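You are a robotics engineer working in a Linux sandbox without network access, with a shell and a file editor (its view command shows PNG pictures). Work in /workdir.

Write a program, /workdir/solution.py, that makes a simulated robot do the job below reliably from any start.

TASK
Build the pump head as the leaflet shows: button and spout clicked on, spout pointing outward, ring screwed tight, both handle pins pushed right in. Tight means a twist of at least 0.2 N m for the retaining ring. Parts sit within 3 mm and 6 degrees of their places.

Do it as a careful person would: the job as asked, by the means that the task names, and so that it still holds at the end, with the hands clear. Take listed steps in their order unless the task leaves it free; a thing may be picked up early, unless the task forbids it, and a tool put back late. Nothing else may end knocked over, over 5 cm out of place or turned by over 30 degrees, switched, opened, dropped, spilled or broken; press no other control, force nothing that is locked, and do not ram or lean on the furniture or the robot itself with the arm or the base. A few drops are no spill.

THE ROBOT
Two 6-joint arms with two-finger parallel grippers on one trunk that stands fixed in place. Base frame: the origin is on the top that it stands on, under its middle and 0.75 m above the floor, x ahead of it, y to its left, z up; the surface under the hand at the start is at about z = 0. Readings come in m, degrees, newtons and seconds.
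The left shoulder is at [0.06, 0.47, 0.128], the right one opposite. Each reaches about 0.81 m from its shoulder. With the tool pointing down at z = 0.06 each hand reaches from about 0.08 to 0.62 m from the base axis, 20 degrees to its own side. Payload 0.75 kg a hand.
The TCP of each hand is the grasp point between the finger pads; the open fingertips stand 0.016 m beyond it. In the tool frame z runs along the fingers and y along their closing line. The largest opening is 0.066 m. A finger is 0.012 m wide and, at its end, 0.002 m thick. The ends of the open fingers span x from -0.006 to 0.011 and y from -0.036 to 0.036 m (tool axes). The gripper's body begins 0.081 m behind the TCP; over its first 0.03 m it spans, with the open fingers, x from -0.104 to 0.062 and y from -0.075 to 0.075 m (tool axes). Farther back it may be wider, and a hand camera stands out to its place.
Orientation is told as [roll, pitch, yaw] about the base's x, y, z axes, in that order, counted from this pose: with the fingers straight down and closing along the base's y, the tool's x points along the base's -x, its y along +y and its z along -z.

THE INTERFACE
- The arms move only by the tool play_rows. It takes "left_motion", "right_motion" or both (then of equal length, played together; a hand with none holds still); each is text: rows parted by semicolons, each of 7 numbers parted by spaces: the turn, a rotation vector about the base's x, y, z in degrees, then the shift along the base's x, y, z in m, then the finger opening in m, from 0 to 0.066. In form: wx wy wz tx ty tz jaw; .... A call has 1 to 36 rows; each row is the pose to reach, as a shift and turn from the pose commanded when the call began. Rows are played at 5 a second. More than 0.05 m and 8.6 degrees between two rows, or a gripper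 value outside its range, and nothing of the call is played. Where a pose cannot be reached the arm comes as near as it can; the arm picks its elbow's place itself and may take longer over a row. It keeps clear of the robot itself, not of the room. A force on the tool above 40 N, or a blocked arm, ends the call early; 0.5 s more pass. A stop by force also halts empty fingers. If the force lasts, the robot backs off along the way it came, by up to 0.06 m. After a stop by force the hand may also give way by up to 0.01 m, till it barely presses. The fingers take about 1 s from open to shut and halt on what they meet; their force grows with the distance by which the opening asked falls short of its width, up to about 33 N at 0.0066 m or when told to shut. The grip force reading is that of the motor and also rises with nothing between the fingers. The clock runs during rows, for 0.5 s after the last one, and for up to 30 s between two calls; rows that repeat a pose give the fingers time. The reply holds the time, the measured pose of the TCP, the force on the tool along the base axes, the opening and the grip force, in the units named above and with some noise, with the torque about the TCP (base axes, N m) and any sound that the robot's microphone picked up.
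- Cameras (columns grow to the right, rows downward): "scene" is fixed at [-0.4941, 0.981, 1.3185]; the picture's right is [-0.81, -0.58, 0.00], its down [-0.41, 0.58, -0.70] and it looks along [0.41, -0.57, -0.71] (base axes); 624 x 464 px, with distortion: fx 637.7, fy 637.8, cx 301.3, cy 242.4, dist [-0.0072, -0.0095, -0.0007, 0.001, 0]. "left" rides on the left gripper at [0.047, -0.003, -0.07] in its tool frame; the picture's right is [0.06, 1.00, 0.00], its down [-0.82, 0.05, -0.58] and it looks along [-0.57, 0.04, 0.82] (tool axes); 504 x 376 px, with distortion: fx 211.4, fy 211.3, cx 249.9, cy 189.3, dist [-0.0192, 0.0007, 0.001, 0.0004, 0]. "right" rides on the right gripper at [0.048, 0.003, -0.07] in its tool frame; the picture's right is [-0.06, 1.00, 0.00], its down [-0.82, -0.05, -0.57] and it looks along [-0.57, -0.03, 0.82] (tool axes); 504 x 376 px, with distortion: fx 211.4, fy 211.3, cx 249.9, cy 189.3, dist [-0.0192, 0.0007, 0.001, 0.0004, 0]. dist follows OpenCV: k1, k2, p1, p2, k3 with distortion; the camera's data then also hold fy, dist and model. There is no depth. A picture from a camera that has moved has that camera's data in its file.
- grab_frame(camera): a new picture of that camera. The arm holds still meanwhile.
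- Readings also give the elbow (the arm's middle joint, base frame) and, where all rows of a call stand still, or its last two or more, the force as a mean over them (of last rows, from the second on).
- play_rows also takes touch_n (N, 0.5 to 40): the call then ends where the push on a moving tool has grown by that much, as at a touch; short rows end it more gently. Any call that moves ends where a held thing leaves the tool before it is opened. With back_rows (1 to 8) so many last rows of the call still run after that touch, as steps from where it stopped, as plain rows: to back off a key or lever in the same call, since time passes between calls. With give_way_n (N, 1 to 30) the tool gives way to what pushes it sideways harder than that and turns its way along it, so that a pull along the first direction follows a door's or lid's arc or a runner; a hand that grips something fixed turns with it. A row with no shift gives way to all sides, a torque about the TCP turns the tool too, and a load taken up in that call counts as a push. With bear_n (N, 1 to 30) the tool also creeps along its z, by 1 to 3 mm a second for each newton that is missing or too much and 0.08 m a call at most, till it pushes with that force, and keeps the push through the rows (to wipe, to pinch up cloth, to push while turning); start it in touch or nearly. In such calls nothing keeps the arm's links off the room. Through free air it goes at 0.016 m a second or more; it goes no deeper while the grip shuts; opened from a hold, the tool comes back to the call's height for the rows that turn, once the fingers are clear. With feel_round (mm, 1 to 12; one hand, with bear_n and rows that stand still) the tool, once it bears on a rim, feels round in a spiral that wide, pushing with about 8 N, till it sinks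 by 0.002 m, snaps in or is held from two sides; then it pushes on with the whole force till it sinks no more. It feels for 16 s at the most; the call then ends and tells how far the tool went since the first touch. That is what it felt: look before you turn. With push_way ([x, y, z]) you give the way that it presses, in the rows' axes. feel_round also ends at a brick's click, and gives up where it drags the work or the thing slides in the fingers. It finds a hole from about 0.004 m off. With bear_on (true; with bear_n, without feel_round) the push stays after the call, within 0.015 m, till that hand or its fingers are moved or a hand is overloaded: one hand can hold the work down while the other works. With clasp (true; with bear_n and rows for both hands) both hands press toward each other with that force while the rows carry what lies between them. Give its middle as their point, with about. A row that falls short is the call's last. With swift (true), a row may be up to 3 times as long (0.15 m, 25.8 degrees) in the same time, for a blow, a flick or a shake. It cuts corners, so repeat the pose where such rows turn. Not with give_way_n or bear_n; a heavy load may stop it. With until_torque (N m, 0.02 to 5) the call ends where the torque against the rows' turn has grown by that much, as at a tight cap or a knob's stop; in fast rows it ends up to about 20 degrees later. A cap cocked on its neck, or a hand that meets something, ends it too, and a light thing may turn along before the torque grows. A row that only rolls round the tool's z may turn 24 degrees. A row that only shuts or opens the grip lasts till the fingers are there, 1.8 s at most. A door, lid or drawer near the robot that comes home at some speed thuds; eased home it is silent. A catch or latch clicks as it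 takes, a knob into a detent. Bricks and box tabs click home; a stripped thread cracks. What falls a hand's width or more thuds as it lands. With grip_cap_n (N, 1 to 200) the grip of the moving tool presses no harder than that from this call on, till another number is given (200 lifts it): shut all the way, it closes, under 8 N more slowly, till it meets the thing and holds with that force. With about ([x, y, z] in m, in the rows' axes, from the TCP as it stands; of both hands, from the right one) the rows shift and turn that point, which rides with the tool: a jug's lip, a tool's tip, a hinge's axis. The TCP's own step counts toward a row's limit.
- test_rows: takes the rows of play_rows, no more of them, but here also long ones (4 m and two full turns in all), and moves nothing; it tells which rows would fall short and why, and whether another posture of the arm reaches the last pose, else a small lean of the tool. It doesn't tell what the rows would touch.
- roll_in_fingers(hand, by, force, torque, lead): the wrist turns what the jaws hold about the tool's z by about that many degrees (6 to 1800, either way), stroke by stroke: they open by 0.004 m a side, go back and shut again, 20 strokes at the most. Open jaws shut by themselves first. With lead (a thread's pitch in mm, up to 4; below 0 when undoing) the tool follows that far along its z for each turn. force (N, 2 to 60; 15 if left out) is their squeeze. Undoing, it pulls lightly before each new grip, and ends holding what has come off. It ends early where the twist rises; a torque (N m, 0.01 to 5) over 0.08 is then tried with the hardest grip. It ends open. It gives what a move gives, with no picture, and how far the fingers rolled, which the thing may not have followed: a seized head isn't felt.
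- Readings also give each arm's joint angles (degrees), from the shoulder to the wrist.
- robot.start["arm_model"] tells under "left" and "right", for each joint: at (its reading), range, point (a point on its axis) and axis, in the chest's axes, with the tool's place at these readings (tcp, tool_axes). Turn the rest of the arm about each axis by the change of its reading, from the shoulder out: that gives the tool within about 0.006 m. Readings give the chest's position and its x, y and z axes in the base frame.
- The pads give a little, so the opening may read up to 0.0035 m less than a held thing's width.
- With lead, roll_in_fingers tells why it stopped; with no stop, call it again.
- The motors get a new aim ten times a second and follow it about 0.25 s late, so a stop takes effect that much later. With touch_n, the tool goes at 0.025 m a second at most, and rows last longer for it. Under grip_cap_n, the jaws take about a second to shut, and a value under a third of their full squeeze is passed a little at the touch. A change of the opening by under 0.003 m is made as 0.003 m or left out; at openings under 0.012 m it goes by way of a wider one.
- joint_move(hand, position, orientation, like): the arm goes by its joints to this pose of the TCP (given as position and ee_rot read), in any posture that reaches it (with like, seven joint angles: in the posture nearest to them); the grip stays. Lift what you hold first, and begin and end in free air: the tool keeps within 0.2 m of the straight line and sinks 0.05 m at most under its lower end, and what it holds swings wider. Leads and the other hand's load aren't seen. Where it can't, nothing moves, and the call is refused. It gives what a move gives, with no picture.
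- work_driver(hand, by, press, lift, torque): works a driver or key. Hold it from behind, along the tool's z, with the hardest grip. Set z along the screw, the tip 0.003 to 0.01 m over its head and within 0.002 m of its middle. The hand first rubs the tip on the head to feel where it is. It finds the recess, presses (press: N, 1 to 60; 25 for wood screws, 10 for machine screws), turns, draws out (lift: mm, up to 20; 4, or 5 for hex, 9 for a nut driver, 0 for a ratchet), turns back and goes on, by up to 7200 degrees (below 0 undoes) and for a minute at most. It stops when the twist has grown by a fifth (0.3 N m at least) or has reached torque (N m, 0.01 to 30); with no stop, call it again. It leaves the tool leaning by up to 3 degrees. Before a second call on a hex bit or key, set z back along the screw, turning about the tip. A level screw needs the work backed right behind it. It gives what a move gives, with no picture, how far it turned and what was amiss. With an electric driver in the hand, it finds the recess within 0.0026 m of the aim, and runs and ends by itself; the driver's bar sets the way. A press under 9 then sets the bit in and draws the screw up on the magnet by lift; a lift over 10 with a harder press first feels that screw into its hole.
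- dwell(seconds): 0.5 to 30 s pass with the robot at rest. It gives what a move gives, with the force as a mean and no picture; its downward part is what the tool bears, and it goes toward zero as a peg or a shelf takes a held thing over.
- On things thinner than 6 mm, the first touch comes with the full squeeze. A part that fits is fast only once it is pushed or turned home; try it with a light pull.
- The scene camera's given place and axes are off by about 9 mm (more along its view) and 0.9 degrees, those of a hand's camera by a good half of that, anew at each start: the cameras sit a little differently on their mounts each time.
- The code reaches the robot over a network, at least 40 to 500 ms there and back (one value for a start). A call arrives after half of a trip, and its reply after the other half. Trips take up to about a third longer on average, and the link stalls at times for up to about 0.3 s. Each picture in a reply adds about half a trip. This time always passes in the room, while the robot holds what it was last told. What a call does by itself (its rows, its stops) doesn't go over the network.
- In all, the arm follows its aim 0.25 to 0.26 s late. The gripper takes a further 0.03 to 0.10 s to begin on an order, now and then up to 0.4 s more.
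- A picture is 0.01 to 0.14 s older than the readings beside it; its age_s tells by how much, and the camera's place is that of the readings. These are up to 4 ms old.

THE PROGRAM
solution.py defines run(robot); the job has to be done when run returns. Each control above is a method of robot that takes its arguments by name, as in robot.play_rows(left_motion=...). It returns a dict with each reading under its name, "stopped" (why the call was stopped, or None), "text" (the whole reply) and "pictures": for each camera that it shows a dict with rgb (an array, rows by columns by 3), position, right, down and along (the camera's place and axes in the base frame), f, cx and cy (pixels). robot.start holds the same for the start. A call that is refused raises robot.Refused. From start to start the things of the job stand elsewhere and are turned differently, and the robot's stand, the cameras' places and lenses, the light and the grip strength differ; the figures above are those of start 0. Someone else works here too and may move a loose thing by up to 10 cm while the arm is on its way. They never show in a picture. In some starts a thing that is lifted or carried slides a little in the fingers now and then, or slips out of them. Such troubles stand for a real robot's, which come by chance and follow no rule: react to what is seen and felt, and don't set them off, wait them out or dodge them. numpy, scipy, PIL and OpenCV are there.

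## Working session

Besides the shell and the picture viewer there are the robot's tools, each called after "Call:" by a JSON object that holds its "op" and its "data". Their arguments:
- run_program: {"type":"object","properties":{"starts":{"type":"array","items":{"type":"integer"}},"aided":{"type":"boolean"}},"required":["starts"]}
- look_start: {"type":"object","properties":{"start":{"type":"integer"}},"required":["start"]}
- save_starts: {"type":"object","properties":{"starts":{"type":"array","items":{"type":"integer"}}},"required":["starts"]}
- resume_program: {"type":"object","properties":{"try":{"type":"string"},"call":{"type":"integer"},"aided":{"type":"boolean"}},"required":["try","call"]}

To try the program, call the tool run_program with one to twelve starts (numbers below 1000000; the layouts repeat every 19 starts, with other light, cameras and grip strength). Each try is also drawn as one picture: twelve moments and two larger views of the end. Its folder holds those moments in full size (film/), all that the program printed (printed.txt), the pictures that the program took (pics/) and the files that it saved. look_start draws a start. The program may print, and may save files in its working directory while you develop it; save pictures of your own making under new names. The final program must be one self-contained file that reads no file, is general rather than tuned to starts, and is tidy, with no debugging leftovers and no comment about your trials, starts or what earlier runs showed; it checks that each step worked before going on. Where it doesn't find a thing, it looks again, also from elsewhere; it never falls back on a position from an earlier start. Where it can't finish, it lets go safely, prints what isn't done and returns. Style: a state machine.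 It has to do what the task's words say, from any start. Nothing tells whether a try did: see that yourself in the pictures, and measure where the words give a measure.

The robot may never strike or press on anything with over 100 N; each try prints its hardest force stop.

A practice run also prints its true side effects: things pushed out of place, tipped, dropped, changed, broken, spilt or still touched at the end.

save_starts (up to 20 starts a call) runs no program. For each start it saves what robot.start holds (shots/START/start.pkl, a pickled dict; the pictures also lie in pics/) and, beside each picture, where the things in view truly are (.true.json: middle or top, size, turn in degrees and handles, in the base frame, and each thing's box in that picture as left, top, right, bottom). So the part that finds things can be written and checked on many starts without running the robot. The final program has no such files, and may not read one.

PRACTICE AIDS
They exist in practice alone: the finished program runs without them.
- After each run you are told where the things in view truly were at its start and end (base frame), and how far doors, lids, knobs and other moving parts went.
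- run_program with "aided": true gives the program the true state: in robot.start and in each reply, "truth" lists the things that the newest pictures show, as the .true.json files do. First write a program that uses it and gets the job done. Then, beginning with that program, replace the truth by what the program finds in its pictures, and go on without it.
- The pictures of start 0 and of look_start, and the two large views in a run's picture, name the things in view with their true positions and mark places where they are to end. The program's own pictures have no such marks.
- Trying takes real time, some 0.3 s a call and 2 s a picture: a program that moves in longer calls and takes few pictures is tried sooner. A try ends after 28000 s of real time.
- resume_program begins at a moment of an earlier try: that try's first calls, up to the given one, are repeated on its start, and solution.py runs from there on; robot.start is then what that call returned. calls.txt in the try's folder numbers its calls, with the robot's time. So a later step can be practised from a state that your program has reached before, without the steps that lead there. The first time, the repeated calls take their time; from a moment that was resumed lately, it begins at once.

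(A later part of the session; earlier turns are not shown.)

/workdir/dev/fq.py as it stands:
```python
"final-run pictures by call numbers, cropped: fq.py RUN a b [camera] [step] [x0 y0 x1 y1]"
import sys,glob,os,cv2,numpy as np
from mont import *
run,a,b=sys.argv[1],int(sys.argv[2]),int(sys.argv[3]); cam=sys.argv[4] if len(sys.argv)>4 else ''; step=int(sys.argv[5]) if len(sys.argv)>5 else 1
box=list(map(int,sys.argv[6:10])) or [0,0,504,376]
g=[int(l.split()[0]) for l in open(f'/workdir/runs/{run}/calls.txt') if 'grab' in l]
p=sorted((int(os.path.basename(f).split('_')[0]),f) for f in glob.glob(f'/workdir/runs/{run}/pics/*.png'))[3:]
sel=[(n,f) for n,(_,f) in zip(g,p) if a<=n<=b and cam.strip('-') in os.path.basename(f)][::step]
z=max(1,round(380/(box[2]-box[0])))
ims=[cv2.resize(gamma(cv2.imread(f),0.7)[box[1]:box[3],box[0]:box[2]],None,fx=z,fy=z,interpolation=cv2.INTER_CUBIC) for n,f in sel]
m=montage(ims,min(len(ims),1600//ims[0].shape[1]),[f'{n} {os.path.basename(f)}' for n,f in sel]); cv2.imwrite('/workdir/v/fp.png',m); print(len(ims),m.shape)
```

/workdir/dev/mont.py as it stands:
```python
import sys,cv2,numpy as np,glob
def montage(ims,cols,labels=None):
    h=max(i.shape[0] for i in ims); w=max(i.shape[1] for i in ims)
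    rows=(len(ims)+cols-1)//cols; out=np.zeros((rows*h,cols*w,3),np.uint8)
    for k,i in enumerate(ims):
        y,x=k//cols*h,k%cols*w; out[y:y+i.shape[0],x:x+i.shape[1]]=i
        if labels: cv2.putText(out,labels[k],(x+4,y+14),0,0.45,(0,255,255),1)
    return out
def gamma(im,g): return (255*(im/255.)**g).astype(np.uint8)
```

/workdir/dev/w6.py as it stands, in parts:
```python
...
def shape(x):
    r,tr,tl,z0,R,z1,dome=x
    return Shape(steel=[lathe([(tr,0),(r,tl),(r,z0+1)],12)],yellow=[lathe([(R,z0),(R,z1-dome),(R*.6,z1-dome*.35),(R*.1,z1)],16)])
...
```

View /workdir/v/fp184.png

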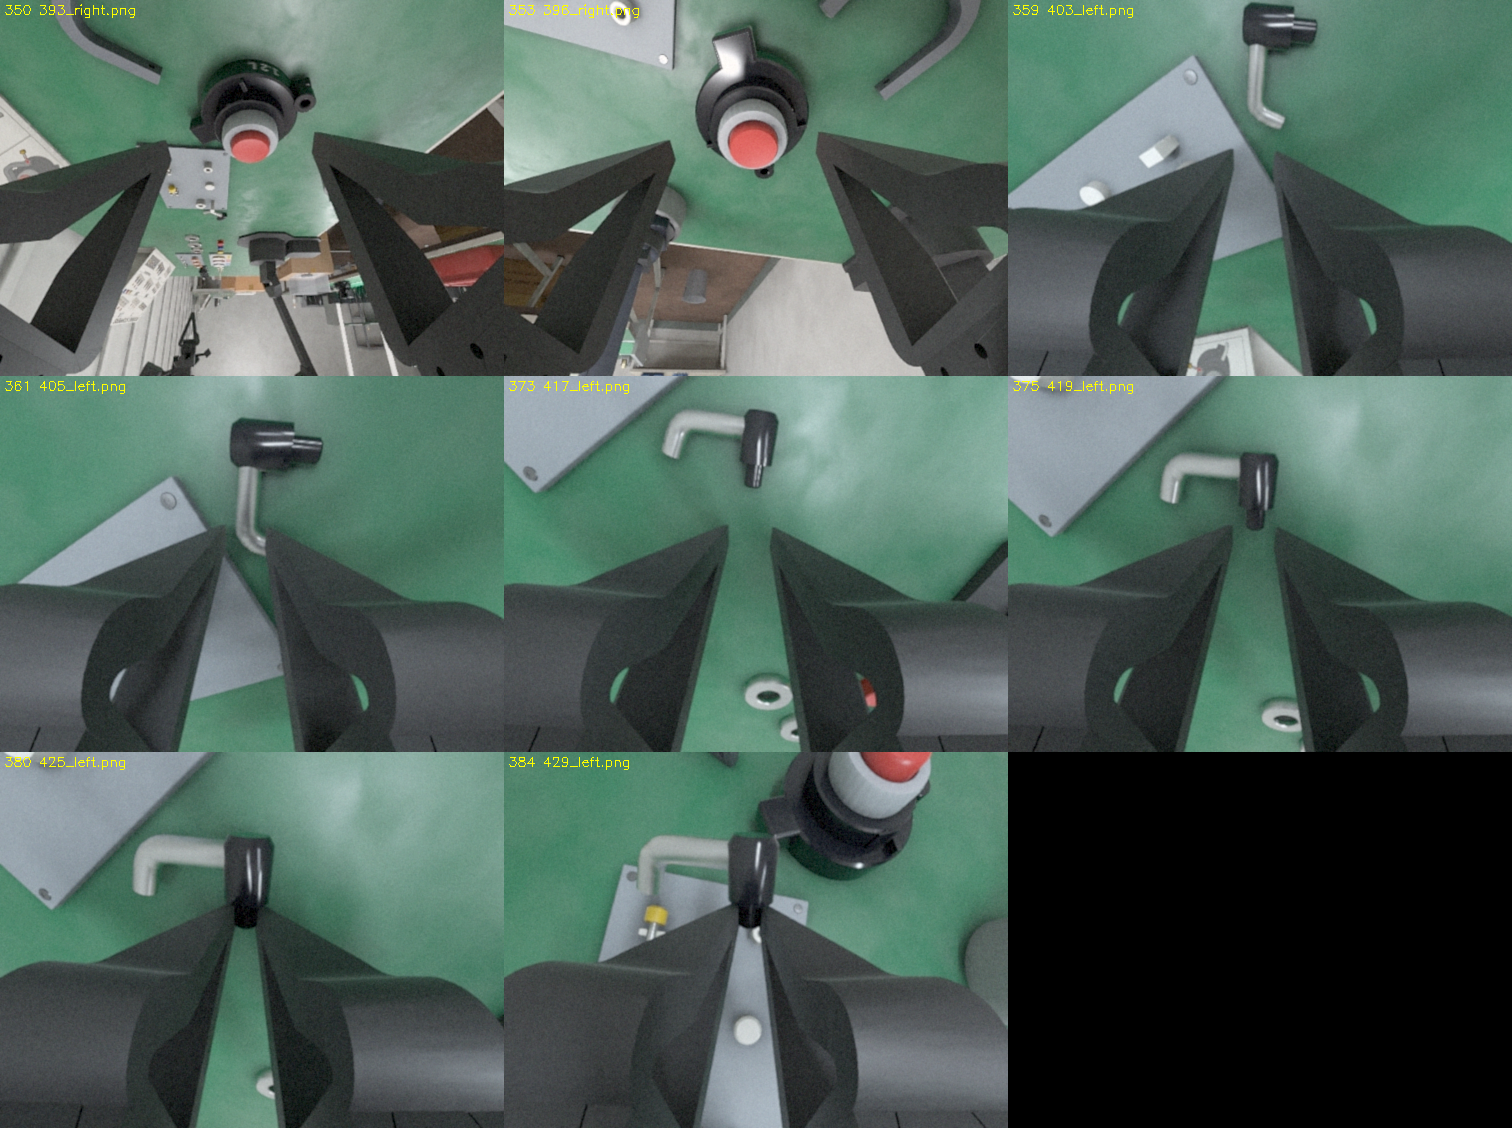

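View /workdir/v/fp169.png

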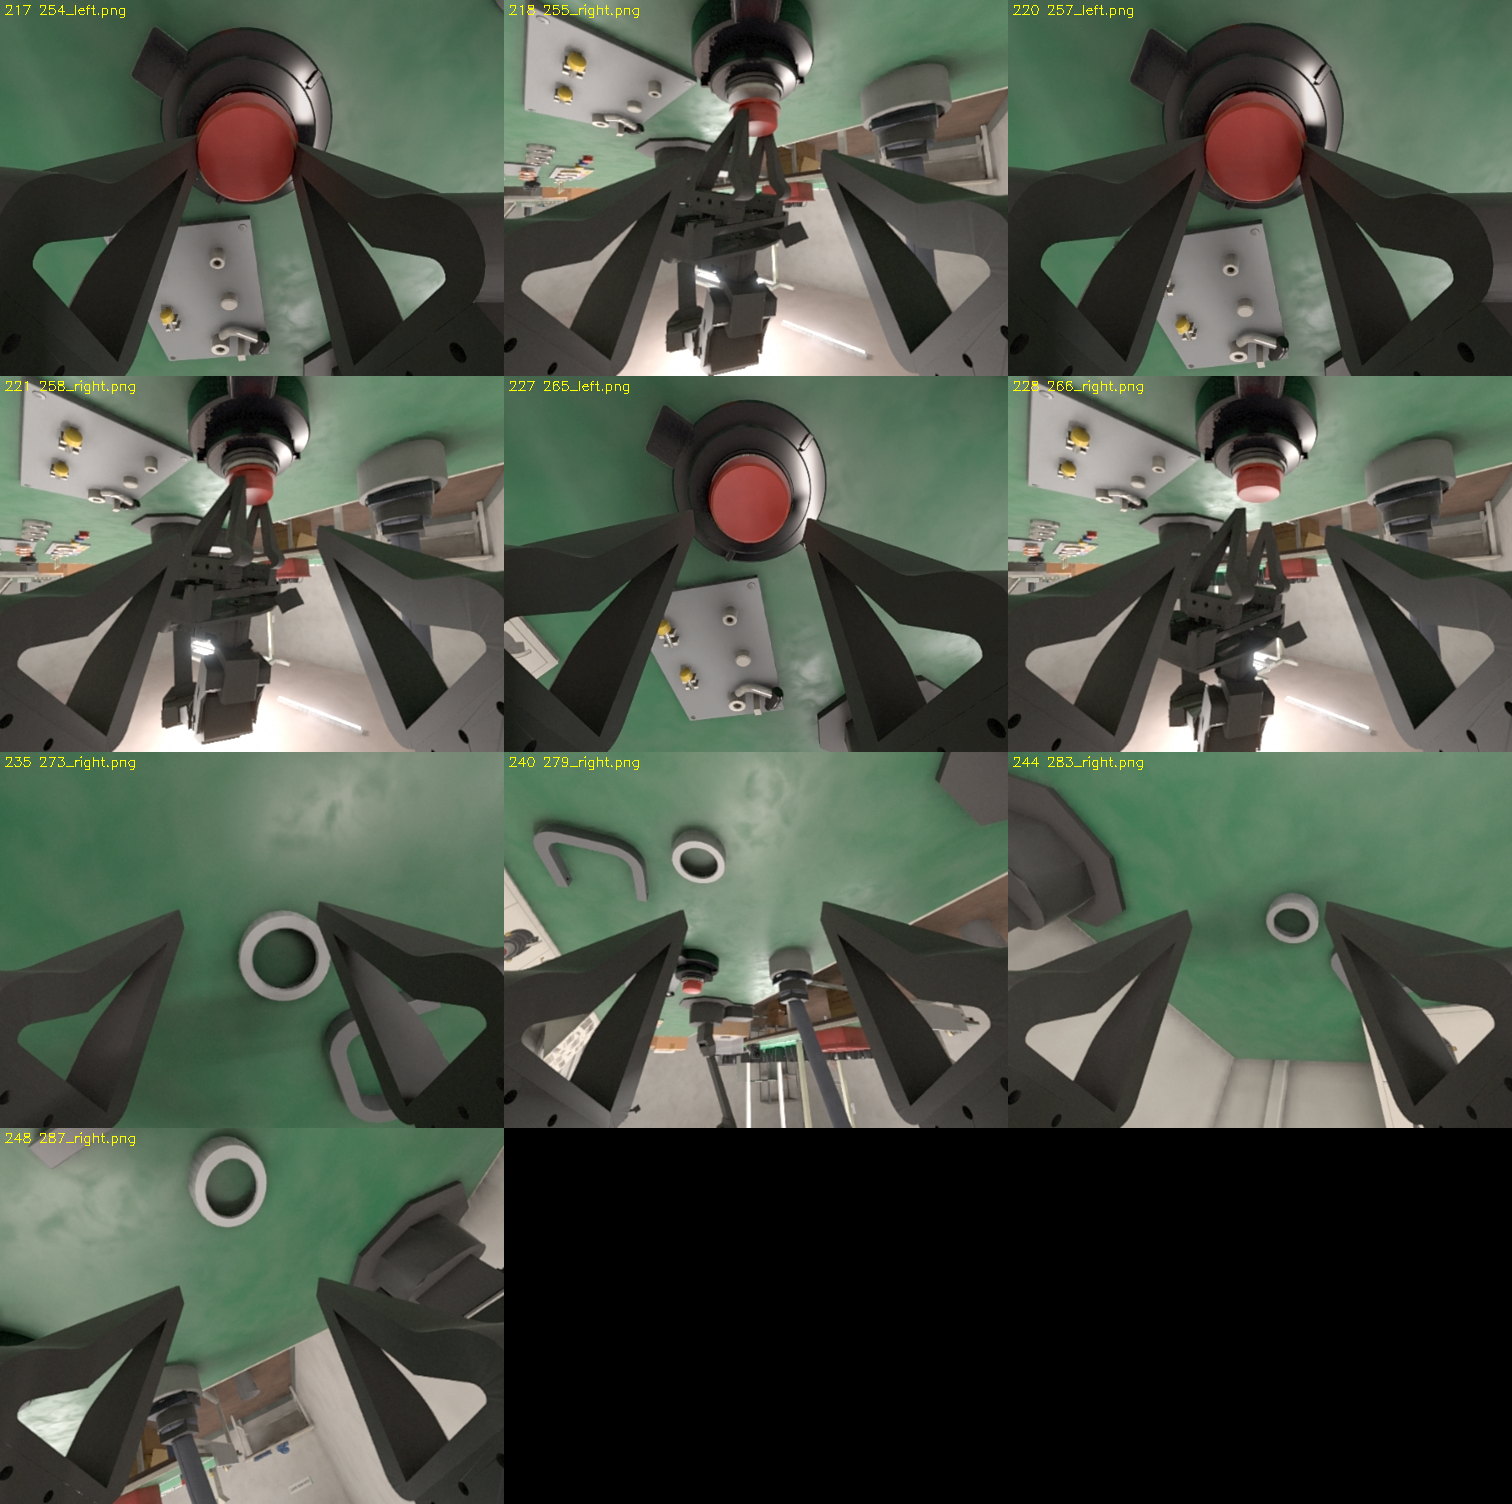

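View /workdir/v/fp186.png

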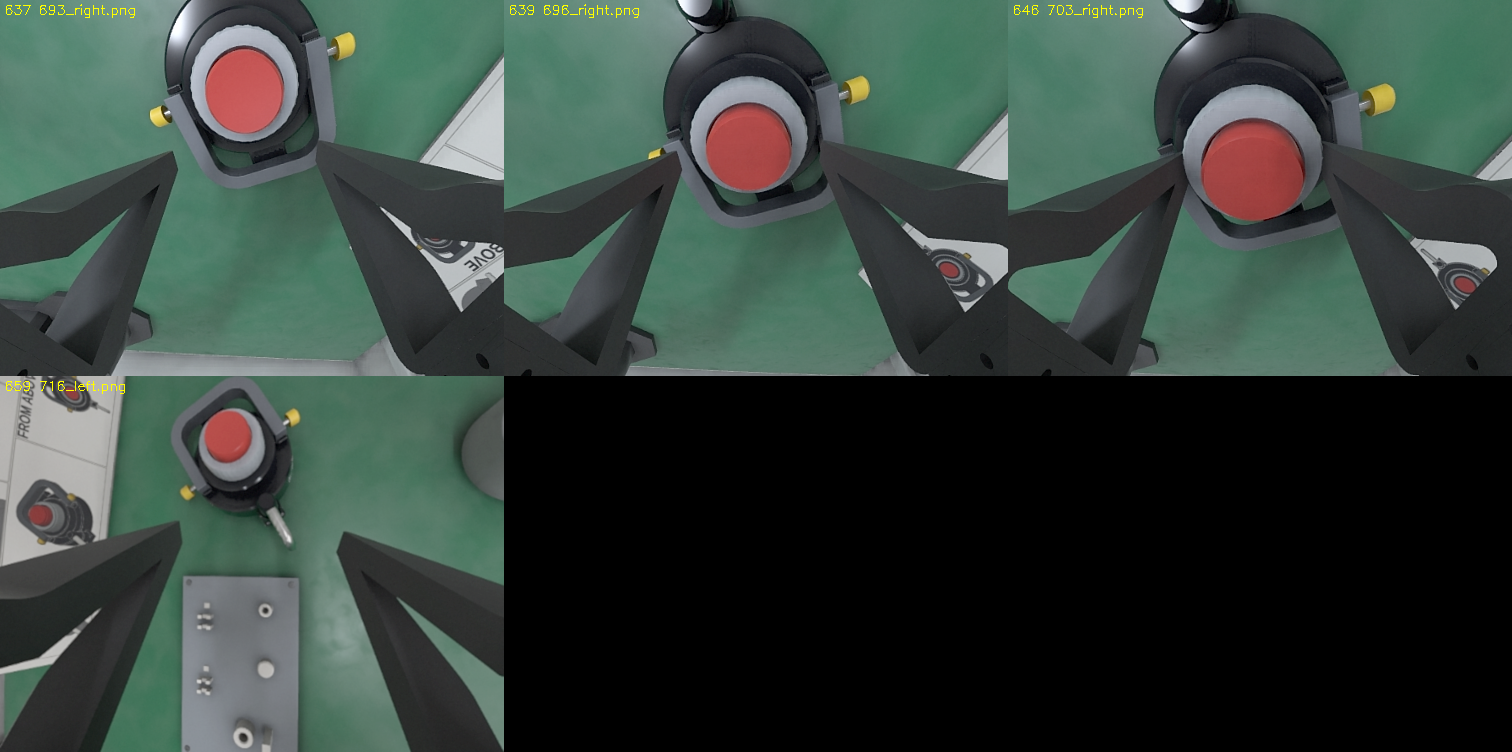

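```bash
cd /workdir; ls runs/055_start184/film; grep -n "def fetch" -A60 solution.py | head -150
```

```text
00_0s.png
01_39s.png
02_80s.png
03_155s.png
04_220s.png
05_307s.png
06_423s.png
07_586s.png
08_804s.png
09_944s.png
10_1108s.png
11_1246s.png
2394:    def fetch(self):
2395-        """Gets the next part into a hand that can fit it."""
2396-        _, self.option = self.easiest(self.fittings(self.part))
2397-        if not self.option:
2398-            return self.relay
2399-        route = self.option.route
2400-        if not self.holder(self.part):
2401-            self.take(route.arm.other if route.first else route.arm, self.part, route.first or route.grip)
2402-            return self.fetch
2403-        if route.first:
2404-            self.hand_over(self.part, route)
2405-            return self.fetch
2406-        return self.insert
2407-
2408-    def relay(self):
2409-        """Lays a part that cannot be fitted from where it is in an easier place."""
2410-        holds = self.holds(self.part)
2411-        if not holds or self.count(self.troubles) >= MOST_TROUBLES:
2412-            self.part.lost = not self.holder(self.part)
2413-            raise Trouble(f'no grip brings the {self.part.kind} to its place')
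2414-        arm = holds[0].arm
2415-        if not arm.load:
2416-            self.take(arm, self.part, holds[0].grip)
2417-        self.set_down(arm, self.free_spot(arm))
2418-        self.fit(self.part, [arm.look()])
2419-        return self.choose
2420-
2421-    def insert(self):
2422-        """Brings the part over the pump, aims it under the other hand's eye and feeds it to its seat."""
2423-        arm, seat, kind = self.option.arm, self.option.seat, self.part.kind
2424-        fit, feed = FITS[kind], {'spout': self.plug, 'handle': self.hook, 'pin': self.thread}.get(kind, self.feed)
2425-        self.park(arm.other)
2426-        self.travel(arm, self.pump.value @ self.option.above)
2427-        self.post(self.option)
2428-        arm.line(self.tool_at(arm, seat, fit.entry + 8), speed=8)
2429-        arm.way_out, clicks = arm.pose(), arm.clicks
2430-        self.watch(arm, drift=1.5)
2431-        for _ in range(5):
2432-            aimed = seat @ spiral(self.count(self.tries))
2433-            arm.line(self.tool_at(arm, aimed, fit.entry + 3), speed=4)
2434-            self.offer(arm, aimed @ shift(z=fit.entry + 2.5), fit.tolerance)
2435-            if feed(arm, aimed, fit.stages) or arm.clicks > clicks:
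2436-                break
2437-        else:
2438-            raise Trouble(f'the {kind} does not go in')
2439-        self.part.unfit = kind in CLICKING and not self.press_home(arm, aimed, clicks)
2440-        if self.part.unfit:
2441-            raise Trouble(f'the {kind} does not click')
2442-        if kind == 'handle':
2443-            arm.line(self.tool_at(arm, shift(HANDLE_GAP + 2.5) @ seat, 0.3), speed=3)
2444-        self.let_go(arm)
2445-        return self.check
2446-
2447-    def check(self):
2448-        """Looks whether the released part sits in its seat."""
2449-        arm = self.lookout and self.option.arm
2450-        views = [arm.look(), arm.other.look(self.lookout)] if arm else self.inspect(self.part)
2451-        self.confirm(self.part, views)
2452-        self.lookout = None
2453-        return self.choose
2454-
```

```bash
cd /workdir/dev; export OMP_NUM_THREADS=1 OPENBLAS_NUM_THREADS=1 PYTHONPATH=.:$PYTHONPATH; python3 fq.py 055_start184 290 361 - 1; cp ../v/fp.png ../v/fp184b.png; sed -n 290,362p ../runs/055_start184/calls.txt | awk '{printf "%s:%s ", $1,$4}'
```

```text
6 (752, 1512, 3)
290:play_rows 291:play_rows 292:play_rows 293:play_rows 294:play_rows 295:play_rows 296:play_rows 297:play_rows 298:play_rows 299:play_rows 300:play_rows 301:play_rows 302:play_rows 303:play_rows 304:play_rows 305:play_rows 306:play_rows 307:play_rows 308:play_rows 309:play_rows 310:play_rows 311:play_rows 312:grab_frame 313:play_rows 314:play_rows 315:play_rows 316:play_rows 317:play_rows 318:play_rows 319:play_rows 320:play_rows 321:play_rows 322:play_rows 323:play_rows 324:play_rows 325:play_rows 326:play_rows 327:play_rows 328:play_rows 329:play_rows 330:play_rows 331:play_rows 332:play_rows 333:play_rows 334:grab_frame 335:play_rows 336:play_rows 337:play_rows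 338:play_rows 339:play_rows 340:play_rows 341:play_rows 342:play_rows 343:play_rows 344:play_rows 345:play_rows 346:play_rows 347:play_rows 348:play_rows 349:play_rows 350:grab_frame 351:play_rows 352:play_rows 353:grab_frame 354:play_rows 355:play_rows 356:play_rows 357:play_rows 358:play_rows 359:grab_frame 360:play_rows 361:grab_frame 362:play_rows 
```

```bash
cd /workdir; ls runs/055_start184/pics | head -30; python3 - <<'E'
import cv2,glob,numpy as np
fs=sorted(glob.glob('runs/055_start184/film/*.png'))
ims=[cv2.imread(f) for f in fs]
print(ims[0].shape)
ims=[cv2.resize(i,(520,int(520*i.shape[0]/i.shape[1]))) for i in ims[:9]]
cv2.imwrite('v/film184.png',np.vstack([np.hstack(ims[i:i+3]) for i in (0,3,6)]))
E
cd dev; export OMP_NUM_THREADS=1 OPENBLAS_NUM_THREADS=1 PYTHONPATH=.:$PYTHONPATH; python3 fq.py 055_start184 0 40 - 1
```

```text
000_left.json
000_left.png
000_right.json
000_right.png
000_scene.json
000_scene.png
006_left.json
006_left.png
010_left.json
010_left.png
014_left.json
014_left.png
018_left.json
018_left.png
021_left.json
021_left.png
025_left.json
025_left.png
029_left.json
029_left.png
036_right.json
036_right.png
040_right.json
040_right.png
044_right.json
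044_right.png
048_right.json
048_right.png
051_right.json
051_right.png
(400, 640, 3)
12 (1504, 1512, 3)
```

View /workdir/v/fp.png

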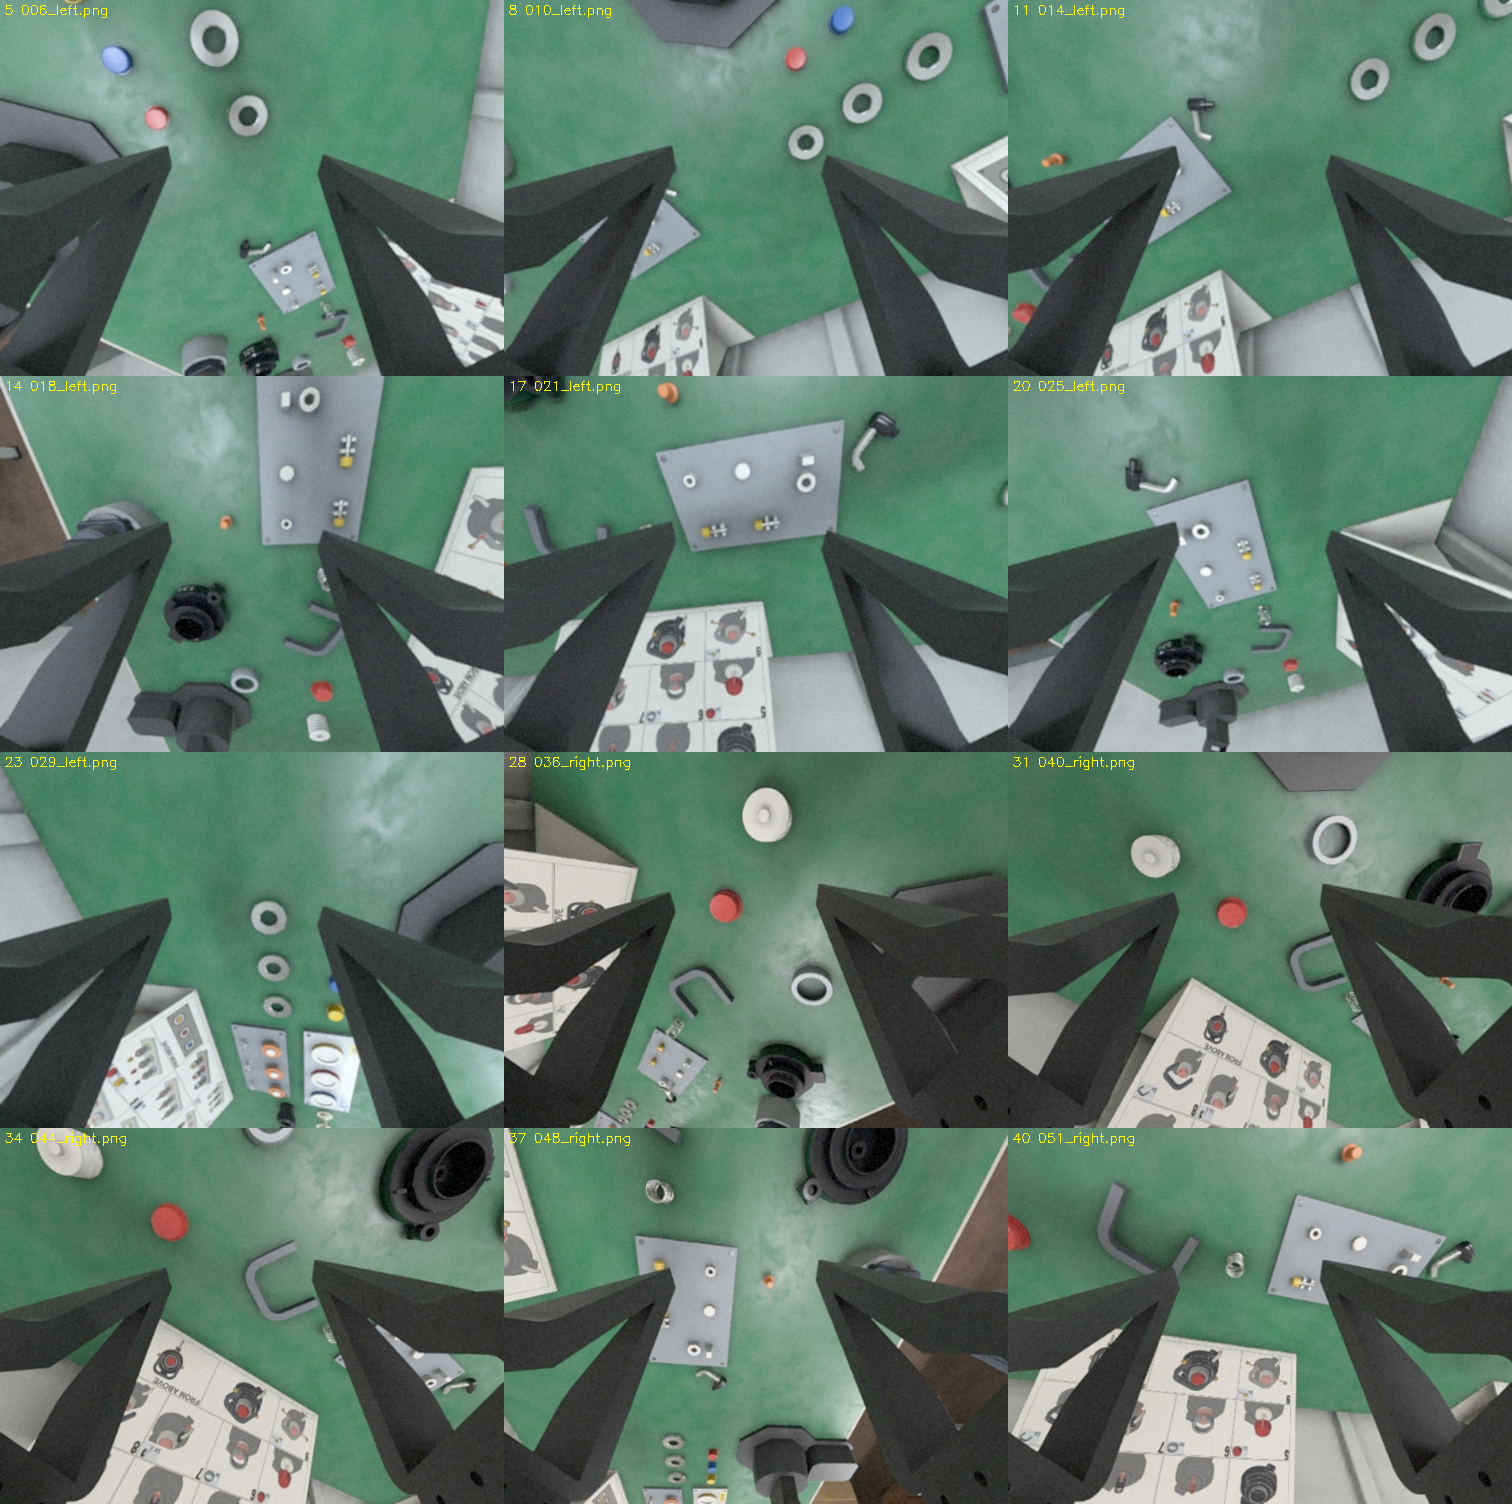

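View /workdir/v/film184.png

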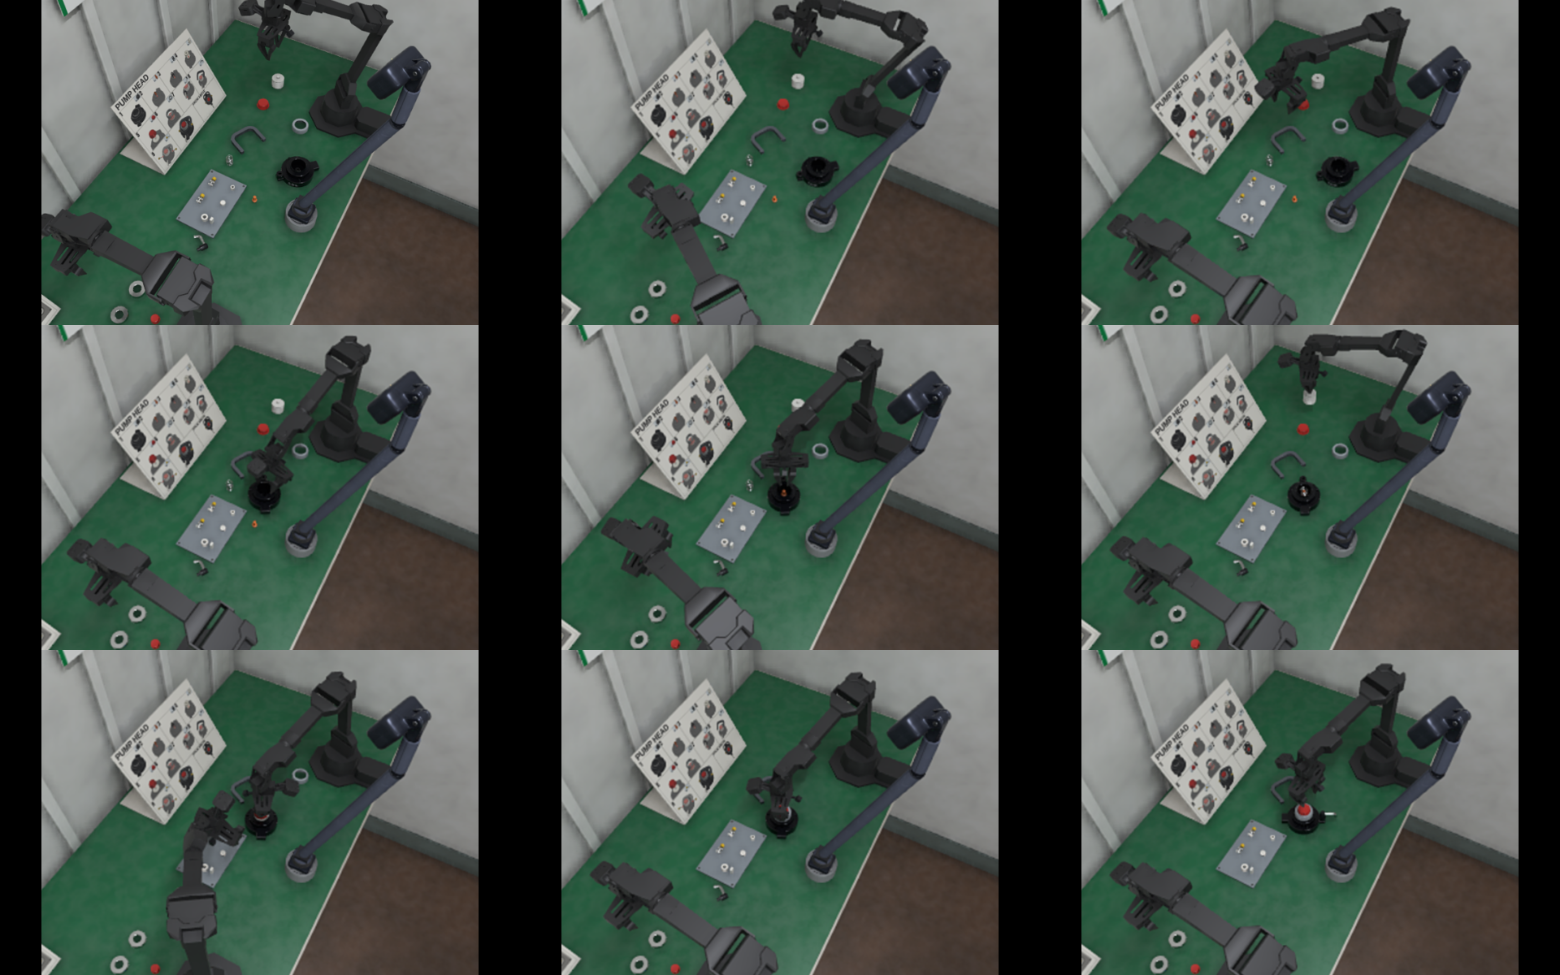

